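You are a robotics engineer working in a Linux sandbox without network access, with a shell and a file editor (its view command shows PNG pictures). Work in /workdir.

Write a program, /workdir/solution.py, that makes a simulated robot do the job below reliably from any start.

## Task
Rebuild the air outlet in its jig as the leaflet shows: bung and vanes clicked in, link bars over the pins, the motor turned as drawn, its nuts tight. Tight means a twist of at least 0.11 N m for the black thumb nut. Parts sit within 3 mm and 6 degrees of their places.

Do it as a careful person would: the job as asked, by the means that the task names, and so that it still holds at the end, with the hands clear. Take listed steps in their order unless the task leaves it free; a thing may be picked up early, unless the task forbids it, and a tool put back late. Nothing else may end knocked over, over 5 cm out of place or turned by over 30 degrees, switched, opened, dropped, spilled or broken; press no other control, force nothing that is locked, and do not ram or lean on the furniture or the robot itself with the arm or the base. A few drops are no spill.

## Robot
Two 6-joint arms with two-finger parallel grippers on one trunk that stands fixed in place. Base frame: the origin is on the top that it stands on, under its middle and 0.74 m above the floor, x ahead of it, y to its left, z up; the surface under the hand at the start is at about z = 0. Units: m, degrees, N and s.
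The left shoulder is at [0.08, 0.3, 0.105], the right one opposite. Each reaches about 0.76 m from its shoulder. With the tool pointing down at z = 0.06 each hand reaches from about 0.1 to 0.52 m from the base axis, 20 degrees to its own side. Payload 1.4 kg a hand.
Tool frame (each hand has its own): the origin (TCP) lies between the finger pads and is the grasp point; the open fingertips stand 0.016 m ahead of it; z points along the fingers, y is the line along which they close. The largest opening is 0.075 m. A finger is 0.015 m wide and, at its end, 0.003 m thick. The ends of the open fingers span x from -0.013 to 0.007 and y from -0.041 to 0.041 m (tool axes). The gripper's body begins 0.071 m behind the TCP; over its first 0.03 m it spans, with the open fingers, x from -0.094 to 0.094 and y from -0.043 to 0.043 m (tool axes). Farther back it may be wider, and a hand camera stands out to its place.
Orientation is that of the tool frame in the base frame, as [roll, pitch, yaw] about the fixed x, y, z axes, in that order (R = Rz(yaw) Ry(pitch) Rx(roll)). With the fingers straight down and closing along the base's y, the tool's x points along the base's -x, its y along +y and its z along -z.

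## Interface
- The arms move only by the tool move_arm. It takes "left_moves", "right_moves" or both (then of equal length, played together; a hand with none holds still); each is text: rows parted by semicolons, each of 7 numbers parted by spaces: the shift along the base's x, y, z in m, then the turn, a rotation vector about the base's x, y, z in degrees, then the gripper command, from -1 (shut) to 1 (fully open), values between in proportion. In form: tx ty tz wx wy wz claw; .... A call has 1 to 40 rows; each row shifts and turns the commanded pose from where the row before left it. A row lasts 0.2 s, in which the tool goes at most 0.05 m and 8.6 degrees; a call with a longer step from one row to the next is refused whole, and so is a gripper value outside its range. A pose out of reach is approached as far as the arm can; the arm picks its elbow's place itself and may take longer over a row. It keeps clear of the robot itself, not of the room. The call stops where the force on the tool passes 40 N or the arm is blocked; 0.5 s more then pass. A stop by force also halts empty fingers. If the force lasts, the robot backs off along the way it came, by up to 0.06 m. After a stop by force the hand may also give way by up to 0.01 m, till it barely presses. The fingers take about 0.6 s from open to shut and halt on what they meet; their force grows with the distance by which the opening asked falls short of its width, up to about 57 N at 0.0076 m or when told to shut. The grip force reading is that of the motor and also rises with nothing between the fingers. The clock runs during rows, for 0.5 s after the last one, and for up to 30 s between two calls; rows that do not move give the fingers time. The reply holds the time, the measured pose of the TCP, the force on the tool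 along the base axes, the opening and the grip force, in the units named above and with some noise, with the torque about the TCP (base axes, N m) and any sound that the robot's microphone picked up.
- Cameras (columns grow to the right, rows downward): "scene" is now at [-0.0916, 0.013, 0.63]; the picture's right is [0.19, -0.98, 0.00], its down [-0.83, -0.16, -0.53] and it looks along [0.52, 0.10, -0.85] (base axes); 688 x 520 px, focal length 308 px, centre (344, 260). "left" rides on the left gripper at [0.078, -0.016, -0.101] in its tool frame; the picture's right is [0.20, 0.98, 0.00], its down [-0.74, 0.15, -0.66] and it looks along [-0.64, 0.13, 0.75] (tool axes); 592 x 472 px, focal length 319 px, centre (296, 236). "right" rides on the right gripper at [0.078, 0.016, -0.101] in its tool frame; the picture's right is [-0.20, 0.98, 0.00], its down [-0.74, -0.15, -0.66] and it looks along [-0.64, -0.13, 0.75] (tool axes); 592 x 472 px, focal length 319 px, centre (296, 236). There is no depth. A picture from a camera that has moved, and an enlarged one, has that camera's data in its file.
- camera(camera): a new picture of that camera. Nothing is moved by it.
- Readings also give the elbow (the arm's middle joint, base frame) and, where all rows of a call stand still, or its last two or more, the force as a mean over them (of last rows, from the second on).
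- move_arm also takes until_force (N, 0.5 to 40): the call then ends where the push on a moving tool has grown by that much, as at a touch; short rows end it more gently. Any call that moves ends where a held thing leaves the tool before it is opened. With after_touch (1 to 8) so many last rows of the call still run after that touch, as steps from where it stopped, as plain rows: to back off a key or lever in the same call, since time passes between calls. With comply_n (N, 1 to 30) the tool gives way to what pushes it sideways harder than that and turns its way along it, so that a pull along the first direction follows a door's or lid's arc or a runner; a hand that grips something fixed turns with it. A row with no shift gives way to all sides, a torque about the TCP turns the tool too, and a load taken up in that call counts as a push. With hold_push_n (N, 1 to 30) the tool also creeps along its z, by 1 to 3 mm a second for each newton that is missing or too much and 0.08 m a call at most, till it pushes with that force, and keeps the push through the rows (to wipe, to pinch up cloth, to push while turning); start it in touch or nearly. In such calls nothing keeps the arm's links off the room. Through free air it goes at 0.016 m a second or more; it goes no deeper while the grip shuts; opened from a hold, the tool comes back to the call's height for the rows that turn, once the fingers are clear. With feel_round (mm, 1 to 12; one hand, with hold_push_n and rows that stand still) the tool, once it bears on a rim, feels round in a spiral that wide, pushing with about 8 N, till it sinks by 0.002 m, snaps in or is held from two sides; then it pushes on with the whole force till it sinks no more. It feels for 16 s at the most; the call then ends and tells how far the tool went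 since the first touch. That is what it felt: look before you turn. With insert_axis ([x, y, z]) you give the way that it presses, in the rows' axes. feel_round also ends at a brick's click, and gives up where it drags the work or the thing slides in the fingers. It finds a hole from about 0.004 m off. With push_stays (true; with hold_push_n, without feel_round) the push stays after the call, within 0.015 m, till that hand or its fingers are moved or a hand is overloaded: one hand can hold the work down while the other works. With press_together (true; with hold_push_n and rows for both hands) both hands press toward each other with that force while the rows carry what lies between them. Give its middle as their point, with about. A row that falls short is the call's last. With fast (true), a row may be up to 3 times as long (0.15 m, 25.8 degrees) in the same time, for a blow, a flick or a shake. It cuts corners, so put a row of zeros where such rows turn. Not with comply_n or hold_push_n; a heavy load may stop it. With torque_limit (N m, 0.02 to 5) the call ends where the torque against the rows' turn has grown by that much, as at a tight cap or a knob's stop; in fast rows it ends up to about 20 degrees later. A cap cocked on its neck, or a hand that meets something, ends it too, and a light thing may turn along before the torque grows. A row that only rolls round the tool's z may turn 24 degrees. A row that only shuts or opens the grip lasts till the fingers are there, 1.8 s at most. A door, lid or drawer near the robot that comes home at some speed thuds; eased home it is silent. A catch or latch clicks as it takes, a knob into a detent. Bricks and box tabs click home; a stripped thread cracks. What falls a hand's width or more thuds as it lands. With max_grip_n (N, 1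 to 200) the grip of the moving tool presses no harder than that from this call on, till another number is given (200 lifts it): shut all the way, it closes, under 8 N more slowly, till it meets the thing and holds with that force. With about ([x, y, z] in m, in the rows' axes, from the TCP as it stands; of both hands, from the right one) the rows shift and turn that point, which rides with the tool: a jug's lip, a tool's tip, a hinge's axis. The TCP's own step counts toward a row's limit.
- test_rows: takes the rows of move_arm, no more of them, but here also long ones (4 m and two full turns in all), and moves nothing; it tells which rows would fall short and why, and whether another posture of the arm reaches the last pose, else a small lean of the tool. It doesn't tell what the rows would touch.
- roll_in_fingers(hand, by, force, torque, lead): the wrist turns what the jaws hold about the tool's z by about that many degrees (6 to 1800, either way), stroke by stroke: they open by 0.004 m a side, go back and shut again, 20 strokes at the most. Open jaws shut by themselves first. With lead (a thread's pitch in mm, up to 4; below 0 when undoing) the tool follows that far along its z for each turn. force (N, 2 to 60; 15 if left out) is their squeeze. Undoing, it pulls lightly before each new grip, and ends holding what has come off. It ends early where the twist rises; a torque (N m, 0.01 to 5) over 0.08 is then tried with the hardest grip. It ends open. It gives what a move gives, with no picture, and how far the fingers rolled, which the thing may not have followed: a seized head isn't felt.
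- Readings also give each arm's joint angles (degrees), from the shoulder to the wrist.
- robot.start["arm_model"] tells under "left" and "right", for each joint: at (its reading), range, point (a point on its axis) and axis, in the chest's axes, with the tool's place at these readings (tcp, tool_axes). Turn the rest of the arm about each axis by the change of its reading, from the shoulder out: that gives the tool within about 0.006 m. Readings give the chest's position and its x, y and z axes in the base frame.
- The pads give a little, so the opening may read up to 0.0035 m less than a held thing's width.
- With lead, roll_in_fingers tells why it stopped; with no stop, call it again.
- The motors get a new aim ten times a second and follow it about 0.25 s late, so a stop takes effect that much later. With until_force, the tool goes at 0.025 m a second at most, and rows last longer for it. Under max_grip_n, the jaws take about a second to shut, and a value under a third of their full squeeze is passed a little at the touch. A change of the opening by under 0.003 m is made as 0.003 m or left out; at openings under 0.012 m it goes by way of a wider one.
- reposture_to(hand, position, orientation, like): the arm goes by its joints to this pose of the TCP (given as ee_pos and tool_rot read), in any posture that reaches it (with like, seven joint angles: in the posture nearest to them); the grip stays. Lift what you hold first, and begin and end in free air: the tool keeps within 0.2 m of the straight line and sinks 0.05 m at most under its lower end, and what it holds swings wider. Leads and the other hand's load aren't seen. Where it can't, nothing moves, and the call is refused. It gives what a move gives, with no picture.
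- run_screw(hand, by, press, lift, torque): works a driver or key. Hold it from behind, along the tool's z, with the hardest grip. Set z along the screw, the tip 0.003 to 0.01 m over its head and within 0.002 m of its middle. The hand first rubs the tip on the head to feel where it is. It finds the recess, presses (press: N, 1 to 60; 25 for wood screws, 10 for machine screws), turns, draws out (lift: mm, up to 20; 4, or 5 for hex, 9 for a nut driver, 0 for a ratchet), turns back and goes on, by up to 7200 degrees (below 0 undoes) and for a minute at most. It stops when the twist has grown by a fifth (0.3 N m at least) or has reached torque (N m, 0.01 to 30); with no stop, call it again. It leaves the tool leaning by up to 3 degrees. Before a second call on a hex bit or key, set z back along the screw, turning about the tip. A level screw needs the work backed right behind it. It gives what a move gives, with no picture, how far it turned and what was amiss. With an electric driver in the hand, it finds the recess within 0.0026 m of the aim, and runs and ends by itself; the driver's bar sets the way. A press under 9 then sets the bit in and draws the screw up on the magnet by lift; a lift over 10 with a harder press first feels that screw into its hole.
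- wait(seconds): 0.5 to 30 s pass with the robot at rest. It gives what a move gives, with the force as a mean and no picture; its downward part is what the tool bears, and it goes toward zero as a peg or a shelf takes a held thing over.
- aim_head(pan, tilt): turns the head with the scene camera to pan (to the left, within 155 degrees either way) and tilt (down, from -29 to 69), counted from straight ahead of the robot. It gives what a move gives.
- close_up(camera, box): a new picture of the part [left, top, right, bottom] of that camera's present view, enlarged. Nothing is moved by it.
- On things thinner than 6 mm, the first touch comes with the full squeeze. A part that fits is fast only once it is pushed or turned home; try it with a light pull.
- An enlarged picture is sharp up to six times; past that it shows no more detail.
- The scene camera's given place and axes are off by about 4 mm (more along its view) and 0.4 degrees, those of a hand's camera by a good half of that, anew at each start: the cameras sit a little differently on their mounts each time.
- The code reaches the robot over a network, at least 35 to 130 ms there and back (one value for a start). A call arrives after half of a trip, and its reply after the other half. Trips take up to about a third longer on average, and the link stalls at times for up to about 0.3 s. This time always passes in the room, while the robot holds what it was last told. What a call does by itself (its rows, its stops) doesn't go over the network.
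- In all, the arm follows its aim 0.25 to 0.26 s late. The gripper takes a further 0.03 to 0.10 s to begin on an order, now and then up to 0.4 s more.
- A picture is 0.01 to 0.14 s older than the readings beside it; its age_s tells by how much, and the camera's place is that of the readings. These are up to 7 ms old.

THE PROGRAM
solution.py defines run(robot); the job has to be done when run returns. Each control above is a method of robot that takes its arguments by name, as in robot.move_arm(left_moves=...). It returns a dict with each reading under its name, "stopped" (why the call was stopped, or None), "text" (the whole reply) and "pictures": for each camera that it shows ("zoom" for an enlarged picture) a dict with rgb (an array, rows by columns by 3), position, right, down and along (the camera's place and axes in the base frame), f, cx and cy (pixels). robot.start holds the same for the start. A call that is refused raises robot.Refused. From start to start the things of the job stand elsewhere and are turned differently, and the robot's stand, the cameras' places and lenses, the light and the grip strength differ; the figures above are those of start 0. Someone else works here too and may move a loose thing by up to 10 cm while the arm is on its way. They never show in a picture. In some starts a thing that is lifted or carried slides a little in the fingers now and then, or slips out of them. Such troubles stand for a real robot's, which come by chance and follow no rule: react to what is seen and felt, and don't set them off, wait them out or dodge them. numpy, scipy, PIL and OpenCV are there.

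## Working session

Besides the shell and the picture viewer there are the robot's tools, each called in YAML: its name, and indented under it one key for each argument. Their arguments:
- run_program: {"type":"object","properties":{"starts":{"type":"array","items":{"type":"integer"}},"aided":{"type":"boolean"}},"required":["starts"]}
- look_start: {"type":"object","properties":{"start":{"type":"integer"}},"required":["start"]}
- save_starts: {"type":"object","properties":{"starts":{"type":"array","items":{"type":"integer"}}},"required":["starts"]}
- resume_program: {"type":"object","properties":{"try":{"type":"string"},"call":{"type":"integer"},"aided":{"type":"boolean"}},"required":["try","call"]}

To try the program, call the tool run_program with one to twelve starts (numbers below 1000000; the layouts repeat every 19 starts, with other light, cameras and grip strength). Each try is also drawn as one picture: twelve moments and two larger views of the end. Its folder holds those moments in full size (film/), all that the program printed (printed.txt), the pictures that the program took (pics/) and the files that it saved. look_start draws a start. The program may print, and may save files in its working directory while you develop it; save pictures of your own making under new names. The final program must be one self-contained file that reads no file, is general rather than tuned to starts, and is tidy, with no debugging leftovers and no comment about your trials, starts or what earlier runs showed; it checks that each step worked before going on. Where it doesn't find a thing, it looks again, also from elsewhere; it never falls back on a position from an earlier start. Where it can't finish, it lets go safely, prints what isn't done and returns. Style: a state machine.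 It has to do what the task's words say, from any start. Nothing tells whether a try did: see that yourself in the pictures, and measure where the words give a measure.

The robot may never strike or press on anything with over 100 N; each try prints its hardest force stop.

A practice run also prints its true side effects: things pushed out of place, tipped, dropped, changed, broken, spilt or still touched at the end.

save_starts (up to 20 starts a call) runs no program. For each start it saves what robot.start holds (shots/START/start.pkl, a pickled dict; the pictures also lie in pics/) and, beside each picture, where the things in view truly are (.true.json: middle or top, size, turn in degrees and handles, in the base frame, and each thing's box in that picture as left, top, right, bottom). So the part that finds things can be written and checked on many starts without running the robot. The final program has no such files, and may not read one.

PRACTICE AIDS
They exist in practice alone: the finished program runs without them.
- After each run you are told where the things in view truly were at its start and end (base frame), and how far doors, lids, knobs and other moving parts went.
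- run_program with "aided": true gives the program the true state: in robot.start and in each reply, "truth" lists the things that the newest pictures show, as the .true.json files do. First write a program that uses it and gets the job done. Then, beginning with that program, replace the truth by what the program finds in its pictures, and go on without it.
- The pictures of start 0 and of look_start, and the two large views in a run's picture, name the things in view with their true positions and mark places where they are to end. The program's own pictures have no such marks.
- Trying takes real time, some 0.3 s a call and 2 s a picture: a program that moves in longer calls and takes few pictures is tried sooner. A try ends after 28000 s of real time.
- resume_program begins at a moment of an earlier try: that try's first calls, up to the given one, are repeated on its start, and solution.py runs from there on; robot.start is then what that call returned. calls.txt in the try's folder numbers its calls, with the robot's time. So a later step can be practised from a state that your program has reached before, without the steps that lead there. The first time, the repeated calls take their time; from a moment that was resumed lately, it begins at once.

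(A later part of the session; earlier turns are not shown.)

run_program:
  starts: [19,20,21,22,23,24,25,26,27,28,29,30]
  aided: true

```text
start 19: the program ran to its end; ended at 1274 s after 548 calls; force stops 0; side effects: none; picture: runs/035_start19/film.png
truly, at the start (base frame, m): link bar middle [0.384, 0.477, 0.021], turned -112.0 degrees; link bar middle [0.43, 0.459, 0.021], turned -112.0 degrees; swing motor middle [0.371, -0.34, 0.019], turned -14.0 degrees; air vane middle [0.475, 0.282, 0.042], turned -95.0 degrees; air vane middle [0.471, 0.242, 0.042], turned -95.0 degrees; air vane middle [0.467, 0.202, 0.042], turned -95.0 degrees; air vane middle [0.464, 0.162, 0.042], turned -95.0 degrees; air vane middle [0.434, -0.113, 0.042], turned -96.0 degrees; air vane middle [0.43, -0.153, 0.042], turned -96.0 degrees; air vane middle [0.426, -0.193, 0.042], turned -96.0 degrees; air vane middle [0.422, -0.233, 0.042], turned -96.0 degrees; black thumb nut middle [0.236, -0.189, 0.009], turned -10.0 degrees; black thumb nut middle [0.506, -0.105, 0.009], turned 124.0 degrees; drain bung middle [0.521, -0.312, 0.013], turned 178.0 degrees; motor board middle [0.402, -0.36, 0.01], turned -90.0 degrees; vane board middle [0.473, 0.222, 0.01], turned -95.0 degrees
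truly, at the end (base frame, m): link bar middle [0.384, 0.477, 0.021], turned -112.0 degrees; link bar middle [0.43, 0.459, 0.021], turned -112.0 degrees; swing motor middle [0.371, -0.34, 0.019], turned -14.0 degrees; air vane middle [0.473, 0.251, 0.037], turned -102.0 degrees; air vane middle [0.471, 0.237, 0.044], turned -95.0 degrees; air vane middle [0.467, 0.202, 0.042], turned -95.0 degrees; air vane middle [0.464, 0.162, 0.042], turned -95.0 degrees; air vane middle [0.434, -0.113, 0.042], turned -96.0 degrees; air vane middle [0.43, -0.153, 0.042], turned -96.0 degrees; air vane middle [0.426, -0.193, 0.042], turned -96.0 degrees; air vane middle [0.422, -0.233, 0.042], turned -96.0 degrees; black thumb nut middle [0.236, -0.189, 0.009], turned -10.0 degrees; black thumb nut middle [0.506, -0.105, 0.009], turned 124.0 degrees; drain bung middle [0.521, -0.312, 0.013], turned 178.0 degrees; outlet frame middle [0.318, 0.055, 0.022], turned -90.0 degrees; motor board middle [0.402, -0.36, 0.01], turned -90.0 degrees
vane 1, insert: dropped on purpose
vane 1, find: it is not found
vane 1, find: it is not found
vane 1, find: it is not found
vane 1, find: it is not found
CUT OFF in vane 1
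calls 548 real 1900

start 20: the program ran to its end; ended at 562 s after 301 calls; force stops 0; side effects: none; picture: runs/035_start20/film.png
truly, at the start (base frame, m): link bar middle [0.233, 0.342, 0.021], turned -70.0 degrees; link bar middle [0.281, 0.359, 0.021], turned -70.0 degrees; swing motor middle [0.397, -0.396, 0.011], turned 163.0 degrees; air vane middle [0.394, 0.11, 0.042], turned -103.0 degrees; air vane middle [0.385, 0.071, 0.042], turned -103.0 degrees; air vane middle [0.376, 0.032, 0.042], turned -103.0 degrees; air vane middle [0.368, -0.007, 0.042], turned -103.0 degrees; air vane middle [0.4, -0.19, 0.042], turned -73.0 degrees; air vane middle [0.412, -0.228, 0.042], turned -73.0 degrees; air vane middle [0.424, -0.266, 0.042], turned -73.0 degrees; air vane middle [0.436, -0.304, 0.042], turned -73.0 degrees; black thumb nut middle [0.38, -0.542, 0.009], turned -173.0 degrees; black thumb nut middle [0.53, -0.315, 0.009], turned -64.0 degrees; drain bung middle [0.201, -0.367, 0.013], turned 72.0 degrees; motor board middle [0.293, -0.42, 0.01], turned -90.0 degrees; link board middle [0.257, 0.35, 0.009], turned -70.0 degrees
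truly, at the end (base frame, m): link bar middle [0.233, 0.342, 0.021], turned -70.0 degrees; link bar middle [0.281, 0.359, 0.021], turned -70.0 degrees; swing motor middle [0.397, -0.396, 0.011], turned 163.0 degrees; air vane middle [0.264, 0.12, 0.044], turned -90.0 degrees; air vane middle [0.264, 0.082, 0.044], turned -90.0 degrees; air vane middle [0.264, 0.044, 0.044], turned -90.0 degrees; air vane middle [0.264, 0.006, 0.044], turned -90.0 degrees; air vane middle [0.264, -0.048, 0.044], turned -90.0 degrees; air vane middle [0.264, -0.086, 0.044], turned -90.0 degrees; air vane middle [0.264, -0.124, 0.044], turned -90.0 degrees; air vane middle [0.264, -0.162, 0.044], turned -90.0 degrees; black thumb nut middle [0.38, -0.542, 0.009], turned -173.0 degrees; black thumb nut middle [0.53, -0.315, 0.009], turned -64.0 degrees; drain bung middle [0.201, -0.367, 0.013], turned 72.0 degrees; link board middle [0.257, 0.35, 0.009], turned -70.0 degrees; motor board middle [0.293, -0.42, 0.01], turned -90.0 degrees
vane 4, insert: dropped on purpose
vane 6, insert: dropped on purpose
vane 6: it is not where it was
vane 8, insert: dropped on purpose
The outlet is rebuilt.
calls 301 real 790

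start 21: the program ran to its end; ended at 451 s after 209 calls; force stops 0; side effects: none; picture: runs/035_start21/film.png
truly, at the start (base frame, m): link bar middle [0.279, 0.398, 0.021], turned -56.0 degrees; link bar middle [0.321, 0.426, 0.021], turned -56.0 degrees; swing motor middle [0.16, -0.157, 0.011], turned -91.0 degrees; air vane middle [0.418, 0.224, 0.042], turned -80.0 degrees; air vane middle [0.425, 0.185, 0.042], turned -80.0 degrees; air vane middle [0.432, 0.146, 0.042], turned -80.0 degrees; air vane middle [0.44, 0.106, 0.042], turned -80.0 degrees; air vane middle [0.419, -0.053, 0.042], turned -89.0 degrees; air vane middle [0.42, -0.093, 0.042], turned -89.0 degrees; air vane middle [0.421, -0.133, 0.042], turned -89.0 degrees; air vane middle [0.421, -0.173, 0.042], turned -89.0 degrees; black thumb nut middle [0.521, -0.294, 0.009], turned -72.0 degrees; black thumb nut middle [0.396, -0.255, 0.009], turned 112.0 degrees; vane board middle [0.433, 0.166, 0.01], turned -80.0 degrees; link board middle [0.3, 0.412, 0.009], turned -56.0 degrees; motor board middle [0.254, -0.32, 0.01], turned -79.0 degrees
truly, at the end (base frame, m): link bar middle [0.279, 0.398, 0.021], turned -56.0 degrees; swing motor middle [0.16, -0.158, 0.011], turned -91.0 degrees; air vane middle [0.314, 0.22, 0.044], turned -90.0 degrees; air vane middle [0.158, -0.316, 0.004], turned 101.0 degrees; air vane middle [0.433, 0.145, 0.042], turned -80.0 degrees; air vane middle [0.44, 0.106, 0.042], turned -80.0 degrees; air vane middle [0.419, -0.053, 0.042], turned -89.0 degrees; air vane middle [0.42, -0.093, 0.042], turned -89.0 degrees; air vane middle [0.421, -0.133, 0.042], turned -89.0 degrees; air vane middle [0.421, -0.173, 0.042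], turned -89.0 degrees; black thumb nut middle [0.521, -0.294, 0.009], turned -72.0 degrees; black thumb nut middle [0.396, -0.255, 0.009], turned 112.0 degrees; drain bung middle [0.249, -0.381, 0.021], turned -78.0 degrees; motor board middle [0.254, -0.32, 0.01], turned -79.0 degrees; link board middle [0.3, 0.412, 0.009], turned -56.0 degrees; vane board middle [0.433, 0.166, 0.01], turned -80.0 degrees
vane 1, insert: dropped on purpose
vane 1: it is not where it was
vane 2, insert: dropped on purpose
vane 2: it is not where it was
vane 2, insert: the right arm finds no clear way
vane 2, insert: the right arm finds no clear way
vane 2, insert: the right arm finds no clear way
vane 2, insert: the right arm finds no clear way
vane 2, insert: the right arm finds no clear way
vane 2, insert: the right arm finds no clear way
Not done: vane 2, vane 3, vane 4, vane 5, vane 6, vane 7, vane 8
calls 209 real 839

start 22: the program ran to its end; ended at 758 s after 398 calls; force stops 0; side effects: none; picture: runs/035_start22/film.png
truly, at the start (base frame, m): swing motor middle [0.46, -0.383, 0.011], turned 118.0 degrees; air vane middle [0.434, 0.252, 0.042], turned -83.0 degrees; air vane middle [0.439, 0.212, 0.042], turned -83.0 degrees; air vane middle [0.443, 0.172, 0.042], turned -83.0 degrees; air vane middle [0.448, 0.132, 0.042], turned -83.0 degrees; air vane middle [0.439, -0.135, 0.042], turned -90.0 degrees; air vane middle [0.439, -0.175, 0.042], turned -90.0 degrees; air vane middle [0.439, -0.215, 0.042], turned -90.0 degrees; air vane middle [0.439, -0.255, 0.042], turned -90.0 degrees; black thumb nut middle [0.506, -0.269, 0.009], turned -146.0 degrees; black thumb nut middle [0.149, -0.205, 0.009], turned -110.0 degrees; drain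 bung middle [0.401, -0.055, 0.013], turned -26.0 degrees; motor board middle [0.343, -0.37, 0.01], turned -90.0 degrees; vane board middle [0.443, -0.195, 0.01], turned -90.0 degrees; vane board middle [0.445, 0.192, 0.01], turned -83.0 degrees; link board middle [0.235, 0.403, 0.009], turned -68.0 degrees
truly, at the end (base frame, m): link bar middle [0.211, 0.393, 0.021], turned -68.0 degrees; swing motor middle [0.46, -0.383, 0.011], turned 118.0 degrees; air vane middle [0.314, 0.17, 0.044], turned -90.0 degrees; air vane middle [0.314, 0.133, 0.044], turned -91.0 degrees; air vane middle [0.314, 0.094, 0.044], turned -90.0 degrees; air vane middle [0.393, 0.12, 0.008], turned -156.0 degrees; air vane middle [0.314, 0.056, 0.044], turned -90.0 degrees; air vane middle [0.314, 0.002, 0.044], turned -90.0 degrees; air vane middle [0.314, -0.036, 0.044], turned -90.0 degrees; air vane middle [0.314, -0.074, 0.044], turned -90.0 degrees; black thumb nut middle [0.506, -0.269, 0.009], turned -146.0 degrees; black thumb nut middle [0.149, -0.205, 0.009], turned -110.0 degrees; drain bung middle [0.423, -0.002, 0.011], turned -167.0 degrees; motor board middle [0.343, -0.37, 0.01], turned -90.0 degrees; link board middle [0.235, 0.403, 0.009], turned -68.0 degrees; vane board middle [0.444, -0.195, 0.01], turned -90.0 degrees
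vane 2, insert: dropped on purpose
vane 3, insert: dropped on purpose
vane 4, insert: dropped on purpose
vane 4, pick: the hand does not get round it
vane 4, plan: no hand can bring it to its place
vane 6, insert: dropped on purpose
vane 7, insert: dropped on purpose
vane 8, plan: no hand can bring it to its place
vane 8, pick: the hand does not get round it
vane 8, plan: no hand can bring it to its place
vane 8, plan: no hand can bring it to its place
vane 8, plan: no hand can bring it to its place
vane 8, plan: no hand can bring it to its place
vane 8, plan: no hand can bring it to its place
Not done: vane 8
calls 397 real 1075

start 23: the program ran to its end; ended at 481 s after 273 calls; force stops 0; side effects: none; picture: runs/035_start23/film.png
truly, at the start (base frame, m): link bar middle [0.224, 0.211, 0.021], turned -122.0 degrees; link bar middle [0.267, 0.185, 0.021], turned -122.0 degrees; air vane middle [0.43, 0.088, 0.042], turned -87.0 degrees; air vane middle [0.432, 0.048, 0.042], turned -87.0 degrees; air vane middle [0.434, 0.008, 0.042], turned -87.0 degrees; air vane middle [0.436, -0.032, 0.042], turned -87.0 degrees; air vane middle [0.424, -0.238, 0.042], turned -97.0 degrees; air vane middle [0.419, -0.277, 0.042], turned -97.0 degrees; air vane middle [0.415, -0.317, 0.042], turned -97.0 degrees; air vane middle [0.41, -0.357, 0.042], turned -97.0 degrees; black thumb nut middle [0.085, -0.586, 0.009], turned 59.0 degrees; vane board middle [0.421, -0.298, 0.01], turned -97.0 degrees; outlet frame middle [0.318, -0.195, 0.022], turned -90.0 degrees; link board middle [0.245, 0.198, 0.009], turned -122.0 degrees; vane board middle [0.437, 0.028, 0.01], turned -87.0 degrees; leaflet middle [0.605, -0.078, 0.133], turned -85.0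 degrees
truly, at the end (base frame, m): link bar middle [0.224, 0.211, 0.021], turned -122.0 degrees; link bar middle [0.267, 0.185, 0.021], turned -122.0 degrees; air vane middle [0.314, -0.03, 0.044], turned -90.0 degrees; air vane middle [0.302, -0.068, 0.045], turned -90.0 degrees; air vane middle [0.314, -0.106, 0.044], turned -90.0 degrees; air vane middle [0.314, -0.144, 0.044], turned -90.0 degrees; air vane middle [0.314, -0.198, 0.044], turned -90.0 degrees; air vane middle [0.314, -0.236, 0.044], turned -90.0 degrees; air vane middle [0.314, -0.274, 0.044], turned -90.0 degrees; air vane middle [0.314, -0.312, 0.044], turned -90.0 degrees; black thumb nut middle [0.231, -0.483, 0.009], turned 150.0 degrees; black thumb nut middle [0.085, -0.586, 0.009], turned 59.0 degrees; drain bung middle [0.523, -0.46, 0.013], turned -63.0 degrees; link board middle [0.245, 0.198, 0.009], turned -122.0 degrees; outlet frame middle [0.318, -0.195, 0.022], turned -90.0 degrees; vane board middle [0.423, -0.298, 0.01], turned -97.0 degrees
vane 2, insert: dropped on purpose
vane 2: no click was heard
vane 3, insert: dropped on purpose
vane 7, insert: dropped on purpose
The outlet is rebuilt.
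calls 273 real 646

start 24: the program ran to its end; ended at 446 s after 253 calls; force stops 0; side effects: none; picture: runs/035_start24/film.png
truly, at the start (base frame, m): link bar middle [0.306, 0.484, 0.021], turned -71.0 degrees; link bar middle [0.353, 0.5, 0.021], turned -71.0 degrees; swing motor middle [0.456, -0.262, 0.011], turned 32.0 degrees; air vane middle [0.384, 0.352, 0.042], turned -72.0 degrees; air vane middle [0.396, 0.314, 0.042], turned -72.0 degrees; air vane middle [0.408, 0.275, 0.042], turned -72.0 degrees; air vane middle [0.42, 0.237, 0.042], turned -72.0 degrees; air vane middle [0.391, 0.043, 0.042], turned -83.0 degrees; air vane middle [0.396, 0.004, 0.042], turned -83.0 degrees; air vane middle [0.402, -0.036, 0.042], turned -83.0 degrees; air vane middle [0.407, -0.076, 0.042], turned -83.0 degrees; black thumb nut middle [0.157, 0.035, 0.009], turned -89.0 degrees; black thumb nut middle [0.095, -0.018, 0.009], turned -157.0 degrees; drain bung middle [0.463, -0.134, 0.013], turned 147.0 degrees; vane board middle [0.406, 0.296, 0.01], turned -72.0 degrees; motor board middle [0.293, -0.27, 0.01], turned -90.0 degrees
truly, at the end (base frame, m): link bar middle [0.306, 0.484, 0.021], turned -71.0 degrees; link bar middle [0.353, 0.5, 0.021], turned -71.0 degrees; swing motor middle [0.456, -0.262, 0.011], turned 32.0 degrees; air vane middle [0.263, 0.27, 0.044], turned -90.0 degrees; air vane middle [0.263, 0.232, 0.044], turned -90.0 degrees; air vane middle [0.264, 0.194, 0.044], turned -90.0 degrees; air vane middle [0.263, 0.155, 0.044], turned -90.0 degrees; air vane middle [0.347, 0.133, 0.004], turned 80.0 degrees; air vane middle [0.397, 0.003, 0.042], turned -83.0 degrees; air vane middle [0.402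, -0.036, 0.042], turned -83.0 degrees; air vane middle [0.407, -0.076, 0.042], turned -83.0 degrees; black thumb nut middle [0.157, 0.035, 0.009], turned -89.0 degrees; black thumb nut middle [0.095, -0.018, 0.009], turned -157.0 degrees; drain bung middle [0.463, -0.134, 0.013], turned 147.0 degrees; motor board middle [0.293, -0.27, 0.01], turned -90.0 degrees; vane board middle [0.407, 0.296, 0.01], turned -72.0 degrees
vane 5, insert: dropped on purpose
vane 5, pick: the hand does not get round it
vane 5, pick: the hand does not get round it
vane 5, pick: the hand does not get round it
vane 5, pick: the hand does not get round it
vane 5, pick: the hand does not get round it
vane 5, pick: the hand does not get round it
Not done: vane 5, vane 6, vane 7, vane 8
calls 253 real 667

start 25: the program ran to its end; ended at 911 s after 459 calls; force stops 0; side effects: none; picture: runs/035_start25/film.png
truly, at the start (base frame, m): link bar middle [0.323, 0.397, 0.021], turned -79.0 degrees; link bar middle [0.372, 0.406, 0.021], turned -79.0 degrees; swing motor middle [0.152, -0.381, 0.011], turned 113.0 degrees; air vane middle [0.42, 0.205, 0.042], turned -83.0 degrees; air vane middle [0.425, 0.165, 0.042], turned -83.0 degrees; air vane middle [0.43, 0.126, 0.042], turned -83.0 degrees; air vane middle [0.435, 0.086, 0.042], turned -83.0 degrees; air vane middle [0.447, -0.122, 0.042], turned -88.0 degrees; air vane middle [0.448, -0.162, 0.042], turned -88.0 degrees; air vane middle [0.449, -0.202, 0.042], turned -88.0 degrees; air vane middle [0.45, -0.242, 0.042], turned -88.0 degrees; black thumb nut middle [0.291, -0.435, 0.017], turned -101.0 degrees; black thumb nut middle [0.531, -0.398, 0.009], turned -64.0 degrees; drain bung middle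 [0.18, -0.197, 0.013], turned -155.0 degrees; motor board middle [0.343, -0.37, 0.01], turned -90.0 degrees; link board middle [0.347, 0.401, 0.009], turned -79.0 degrees
truly, at the end (base frame, m): link bar middle [0.323, 0.397, 0.021], turned -79.0 degrees; link bar middle [0.372, 0.406, 0.021], turned -79.0 degrees; swing motor middle [0.152, -0.381, 0.011], turned 113.0 degrees; air vane middle [0.314, 0.17, 0.044], turned -90.0 degrees; air vane middle [0.314, 0.132, 0.044], turned -90.0 degrees; air vane middle [0.314, 0.094, 0.044], turned -90.0 degrees; air vane middle [0.314, -0.112, 0.044], turned -90.0 degrees; air vane middle [0.314, 0.056, 0.044], turned -90.0 degrees; air vane middle [0.314, 0.002, 0.044], turned -90.0 degrees; air vane middle [0.314, -0.036, 0.044], turned -90.0 degrees; air vane middle [0.314, -0.074, 0.044], turned -90.0 degrees; black thumb nut middle [0.291, -0.435, 0.017], turned -101.0 degrees; black thumb nut middle [0.531, -0.398, 0.009], turned -64.0 degrees; drain bung middle [0.18, -0.197, 0.013], turned -155.0 degrees; link board middle [0.347, 0.401, 0.009], turned -79.0 degrees; motor board middle [0.343, -0.37, 0.01], turned -90.0 degrees
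vane 2, insert: dropped on purpose
vane 2: it is not where it was
vane 4, insert: dropped on purpose
vane 4, plan: no hand can bring it to its place
vane 5, insert: dropped on purpose
vane 6, insert: dropped on purpose
vane 6: it is not where it was
vane 7, insert: dropped on purpose
vane 8, plan: no hand can bring it to its place
vane 8, insert: dropped on purpose
The outlet is rebuilt.
calls 458 real 1308

start 26: the program ran to its end; ended at 675 s after 360 calls; force stops 0; side effects: none; picture: runs/035_start26/film.png
truly, at the start (base frame, m): link bar middle [0.299, 0.346, 0.021], turned -93.0 degrees; link bar middle [0.349, 0.344, 0.021], turned -93.0 degrees; swing motor middle [0.129, -0.45, 0.011], turned -1.0 degrees; air vane middle [0.412, 0.22, 0.042], turned -79.0 degrees; air vane middle [0.419, 0.181, 0.042], turned -79.0 degrees; air vane middle [0.426, 0.141, 0.042], turned -79.0 degrees; air vane middle [0.434, 0.102, 0.042], turned -79.0 degrees; air vane middle [0.479, -0.035, 0.042], turned -105.0 degrees; air vane middle [0.469, -0.074, 0.042], turned -105.0 degrees; air vane middle [0.458, -0.112, 0.042], turned -105.0 degrees; air vane middle [0.448, -0.151, 0.042], turned -105.0 degrees; black thumb nut middle [0.469, -0.29, 0.009], turned -141.0 degrees; black thumb nut middle [0.267, -0.265, 0.009], turned -39.0 degrees; drain bung middle [0.505, -0.243, 0.013], turned -88.0 degrees; link board middle [0.324, 0.345, 0.009], turned -93.0 degrees; motor board middle [0.343, -0.37, 0.01], turned -90.0 degrees
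truly, at the end (base frame, m): link bar middle [0.299, 0.346, 0.021], turned -93.0 degrees; link bar middle [0.349, 0.344, 0.021], turned -93.0 degrees; swing motor middle [0.129, -0.45, 0.011], turned -1.0 degrees; air vane middle [0.314, 0.17, 0.044], turned -90.0 degrees; air vane middle [0.314, 0.132, 0.044], turned -90.0 degrees; air vane middle [0.314, 0.094, 0.044], turned -90.0 degrees; air vane middle [0.314, 0.056, 0.044], turned -90.0 degrees; air vane middle [0.314, 0.002, 0.044], turned -90.0 degrees; air vane middle [0.314, -0.036, 0.044], turned -90.0 degrees; air vane middle [0.314, -0.074, 0.044], turned -90.0 degrees; air vane middle [0.314, -0.112, 0.044], turned -90.0 degrees; black thumb nut middle [0.469, -0.29, 0.009], turned -141.0 degrees; black thumb nut middle [0.267, -0.265, 0.009], turned -39.0 degrees; drain bung middle [0.505, -0.244, 0.013], turned -88.0 degrees; motor board middle [0.343, -0.37, 0.01], turned -90.0 degrees; link board middle [0.324, 0.345, 0.009], turned -93.0 degrees
vane 4, insert: dropped on purpose
vane 4: it is not where it was
vane 5, insert: dropped on purpose
vane 6, insert: dropped on purpose
vane 7, insert: dropped on purpose
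vane 8, insert: dropped on purpose
The outlet is rebuilt.
calls 359 real 907

start 27: the program ran to its end; ended at 1373 s after 591 calls; force stops 0; side effects: none; picture: runs/035_start27/film.png
truly, at the start (base frame, m): link bar middle [0.23, 0.424, 0.021], turned -111.0 degrees; link bar middle [0.277, 0.406, 0.021], turned -111.0 degrees; swing motor middle [0.183, -0.276, 0.011], turned -40.0 degrees; air vane middle [0.484, 0.26, 0.042], turned -85.0 degrees; air vane middle [0.488, 0.22, 0.042], turned -85.0 degrees; air vane middle [0.491, 0.181, 0.042], turned -85.0 degrees; air vane middle [0.495, 0.141, 0.042], turned -85.0 degrees; air vane middle [0.44, -0.034, 0.042], turned -65.0 degrees; air vane middle [0.456, -0.071, 0.042], turned -65.0 degrees; air vane middle [0.473, -0.107, 0.042], turned -65.0 degrees; air vane middle [0.49, -0.143, 0.042], turned -65.0 degrees; black thumb nut middle [0.466, -0.294, 0.009], turned -172.0 degrees; drain bung middle [0.416, -0.217, 0.013], turned -50.0 degrees; motor board middle [0.343, -0.37, 0.01], turned -90.0 degrees; vane board middle [0.493, 0.201, 0.01], turned -85.0 degrees; link board middle [0.254, 0.415, 0.009], turned -111.0 degrees
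truly, at the end (base frame, m): link bar middle [0.23, 0.424, 0.021], turned -111.0 degrees; link bar middle [0.277, 0.406, 0.021], turned -111.0 degrees; swing motor middle [0.183, -0.276, 0.011], turned -40.0 degrees; air vane middle [0.314, 0.17, 0.044], turned -90.0 degrees; air vane middle [0.314, 0.132, 0.044], turned -90.0 degrees; air vane middle [0.314, 0.094, 0.044], turned -90.0 degrees; air vane middle [0.314, 0.056, 0.044], turned -90.0 degrees; air vane middle [0.384, -0.084, 0.019], turned -171.0 degrees; air vane middle [0.456, -0.071, 0.042], turned -65.0 degrees; air vane middle [0.473, -0.107, 0.042], turned -65.0 degrees; air vane middle [0.49, -0.143, 0.042], turned -65.0 degrees; black thumb nut middle [0.466, -0.294, 0.009], turned -172.0 degrees; drain bung middle [0.416, -0.217, 0.013], turned -50.0 degrees; link board middle [0.254, 0.415, 0.009], turned -111.0 degrees; motor board middle [0.343, -0.37, 0.01], turned -90.0 degrees; vane board middle [0.468, -0.087, 0.01], turned -65.0 degrees
vane 1, insert: dropped on purpose
vane 4, insert: dropped on purpose
vane 5, insert: dropped on purpose
vane 5: it is not where it was
vane 5, find: it is not found
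vane 5, find: it is not found
vane 5, find: it is not found
CUT OFF in vane 5
calls 589 real 1902

start 28: the program ran to its end; ended at 617 s after 327 calls; force stops 0; side effects: none; picture: runs/035_start28/film.png
truly, at the start (base frame, m): link bar middle [0.342, 0.396, 0.021], turned -79.0 degrees; link bar middle [0.392, 0.406, 0.021], turned -79.0 degrees; swing motor middle [0.59, -0.401, 0.011], turned 32.0 degrees; air vane middle [0.43, 0.206, 0.042], turned -78.0 degrees; air vane middle [0.438, 0.167, 0.042], turned -78.0 degrees; air vane middle [0.446, 0.128, 0.042], turned -78.0 degrees; air vane middle [0.454, 0.089, 0.042], turned -78.0 degrees; air vane middle [0.412, -0.045, 0.042], turned -76.0 degrees; air vane middle [0.422, -0.083, 0.042], turned -76.0 degrees; air vane middle [0.432, -0.122, 0.042], turned -76.0 degrees; air vane middle [0.442, -0.161, 0.042], turned -76.0 degrees; black thumb nut middle [0.468, -0.276, 0.009], turned 58.0 degrees; black thumb nut middle [0.249, -0.31, 0.009], turned -93.0 degrees; drain bung middle [0.58, -0.258, 0.013], turned 73.0 degrees; motor board middle [0.343, -0.37, 0.01], turned -90.0 degrees; link board middle [0.367, 0.401, 0.009], turned -79.0 degrees
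truly, at the end (base frame, m): link bar middle [0.342, 0.396, 0.021], turned -79.0 degrees; link bar middle [0.392, 0.406, 0.021], turned -79.0 degrees; swing motor middle [0.59, -0.401, 0.011], turned 32.0 degrees; air vane middle [0.314, 0.17, 0.044], turned -90.0 degrees; air vane middle [0.314, 0.132, 0.044], turned -90.0 degrees; air vane middle [0.314, 0.094, 0.044], turned -90.0 degrees; air vane middle [0.314, 0.056, 0.044], turned -90.0 degrees; air vane middle [0.314, 0.002, 0.044], turned -90.0 degrees; air vane middle [0.314, -0.036, 0.044], turned -90.0 degrees; air vane middle [0.314, -0.074, 0.044], turned -90.0 degrees; air vane middle [0.314, -0.112, 0.044], turned -90.0 degrees; black thumb nut middle [0.468, -0.276, 0.009], turned 58.0 degrees; black thumb nut middle [0.256, -0.312, 0.009], turned -14.0 degrees; drain bung middle [0.58, -0.258, 0.013], turned 73.0 degrees; motor board middle [0.343, -0.37, 0.01], turned -90.0 degrees; link board middle [0.367, 0.401, 0.009], turned -79.0 degrees
vane 4, insert: dropped on purpose
vane 4, release: a pose is out of reach
vane 5, insert: dropped on purpose
vane 7, insert: dropped on purpose
vane 8, insert: dropped on purpose
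vane 8: it is not where it was
The outlet is rebuilt.
calls 327 real 887

start 29: the program ran to its end; ended at 1016 s after 521 calls; force stops 0; side effects: none; picture: runs/035_start29/film.png
truly, at the start (base frame, m): link bar middle [0.187, 0.46, 0.021], turned -118.0 degrees; link bar middle [0.231, 0.437, 0.021], turned -118.0 degrees; swing motor middle [0.166, -0.253, 0.011], turned 0.0 degrees; air vane middle [0.424, 0.373, 0.042], turned -87.0 degrees; air vane middle [0.426, 0.333, 0.042], turned -87.0 degrees; air vane middle [0.428, 0.293, 0.042], turned -87.0 degrees; air vane middle [0.431, 0.253, 0.042], turned -87.0 degrees; air vane middle [0.454, 0.018, 0.042], turned -83.0 degrees; air vane middle [0.459, -0.022, 0.042], turned -83.0 degrees; air vane middle [0.463, -0.062, 0.042], turned -83.0 degrees; air vane middle [0.468, -0.101, 0.042], turned -83.0 degrees; black thumb nut middle [0.451, -0.284, 0.017], turned 102.0 degrees; black thumb nut middle [0.551, -0.093, 0.009], turned -78.0 degrees; drain bung middle [0.216, -0.36, 0.013], turned 107.0 degrees; motor board middle [0.396, -0.285, 0.01], turned -86.0 degrees; vane board middle [0.431, 0.313, 0.01], turned -87.0 degrees
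truly, at the end (base frame, m): link bar middle [0.187, 0.46, 0.021], turned -118.0 degrees; link bar middle [0.231, 0.437, 0.021], turned -118.0 degrees; swing motor middle [0.166, -0.253, 0.011], turned 0.0 degrees; air vane middle [0.314, 0.27, 0.044], turned -90.0 degrees; air vane middle [0.314, 0.232, 0.044], turned -90.0 degrees; air vane middle [0.314, 0.194, 0.044], turned -91.0 degrees; air vane middle [0.314, 0.156, 0.044], turned -90.0 degrees; air vane middle [0.314, 0.102, 0.044], turned -90.0 degrees; air vane middle [0.314, 0.064, 0.044], turned -90.0 degrees; air vane middle [0.314, 0.026, 0.044], turned -90.0 degrees; air vane middle [0.314, -0.012, 0.044], turned -90.0 degrees; black thumb nut middle [0.451, -0.284, 0.017], turned 102.0 degrees; black thumb nut middle [0.551, -0.093, 0.009], turned -78.0 degrees; drain bung middle [0.216, -0.36, 0.013], turned 107.0 degrees; motor board middle [0.396, -0.285, 0.01], turned -86.0 degrees; vane board middle [0.432, 0.313, 0.01], turned -87.0 degrees
vane 3, insert: dropped on purpose
vane 4, insert: dropped on purpose
vane 5, insert: dropped on purpose
vane 5: it is not where it was
vane 5, pick: the hand does not get round it
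vane 6, insert: dropped on purpose
vane 7, insert: dropped on purpose
vane 7, press: it stands -5 mm over its seat and 6 mm beside it
vane 7: no click was heard
vane 7, check: it does not sit in its place
vane 7: it is not where it was
vane 8, insert: dropped on purpose
The outlet is rebuilt.
calls 519 real 1415

start 30: the program ran to its end; ended at 620 s after 343 calls; force stops 0; side effects: none; picture: runs/035_start30/film.png
truly, at the start (base frame, m): link bar middle [0.234, 0.343, 0.021], turned -74.0 degrees; link bar middle [0.282, 0.357, 0.021], turned -74.0 degrees; swing motor middle [0.307, -0.333, 0.016], turned -39.0 degrees; air vane middle [0.372, 0.1, 0.042], turned -83.0 degrees; air vane middle [0.376, 0.061, 0.042], turned -83.0 degrees; air vane middle [0.381, 0.021, 0.042], turned -83.0 degrees; air vane middle [0.385, -0.019, 0.042], turned -83.0 degrees; air vane middle [0.397, -0.204, 0.042], turned -84.0 degrees; air vane middle [0.401, -0.244, 0.042], turned -84.0 degrees; air vane middle [0.405, -0.284, 0.042], turned -84.0 degrees; air vane middle [0.409, -0.323, 0.042], turned -84.0 degrees; black thumb nut middle [0.091, -0.428, 0.009], turned -4.0 degrees; black thumb nut middle [0.425, -0.549, 0.009], turned -36.0 degrees; drain bung middle [0.404, -0.462, 0.013], turned -21.0 degrees; vane board middle [0.407, -0.263, 0.01], turned -84.0 degrees; link board middle [0.258, 0.35, 0.009], turned -74.0 degrees
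truly, at the end (base frame, m): link bar middle [0.234, 0.343, 0.021], turned -74.0 degrees; link bar middle [0.282, 0.357, 0.021], turned -74.0 degrees; swing motor middle [0.307, -0.333, 0.016], turned -39.0 degrees; air vane middle [0.264, 0.12, 0.044], turned -90.0 degrees; air vane middle [0.264, 0.082, 0.044], turned -90.0 degrees; air vane middle [0.264, 0.044, 0.044], turned -90.0 degrees; air vane middle [0.264, 0.006, 0.044], turned -90.0 degrees; air vane middle [0.264, -0.048, 0.044], turned -90.0 degrees; air vane middle [0.264, -0.086, 0.044], turned -90.0 degrees; air vane middle [0.264, -0.124, 0.044], turned -91.0 degrees; air vane middle [0.264, -0.162, 0.044], turned -90.0 degrees; black thumb nut middle [0.425, -0.549, 0.009], turned -36.0 degrees; drain bung middle [0.404, -0.462, 0.013], turned -21.0 degrees; link board middle [0.258, 0.35, 0.009], turned -74.0 degrees; motor board middle [0.293, -0.42, 0.01], turned -90.0 degrees; vane board middle [0.409, -0.263, 0.01], turned -84.0 degrees
vane 4, insert: dropped on purpose
vane 5, insert: dropped on purpose
vane 6, insert: dropped on purpose
vane 6, hand_over: the left arm does not reach there
vane 7, insert: dropped on purpose
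The outlet is rebuilt.
calls 343 real 887
```

```bash
cd /workdir; ls; wc -l src/*.py
```

```text
build.py
dev.py
dry.py
ed.py
exp
fit_boards.py
fit_fingers.py
fit_frame.py
fit_more.py
fit_motor.py
fit_parts.py
fit_vane.py
fit_vane2.py
fr1.py
fr2.py
fr3.py
fr4.py
fr5.py
fr6.py
fr7.py
fr8.py
kin.py
lib0.py
mock.py
mont.py
pics
runs
shots
snap.py
solution.py
src
start0
t1.py
tmp
   113 src/a_head.py
   195 src/b_shape.py
   160 src/c_models.py
   376 src/d_fit.py
   357 src/e_arm.py
   142 src/f_kinds.py
   150 src/g_world.py
   252 src/h_plan.py
   111 src/i_scout.py
   559 src/j_job.py
  2415 total
```

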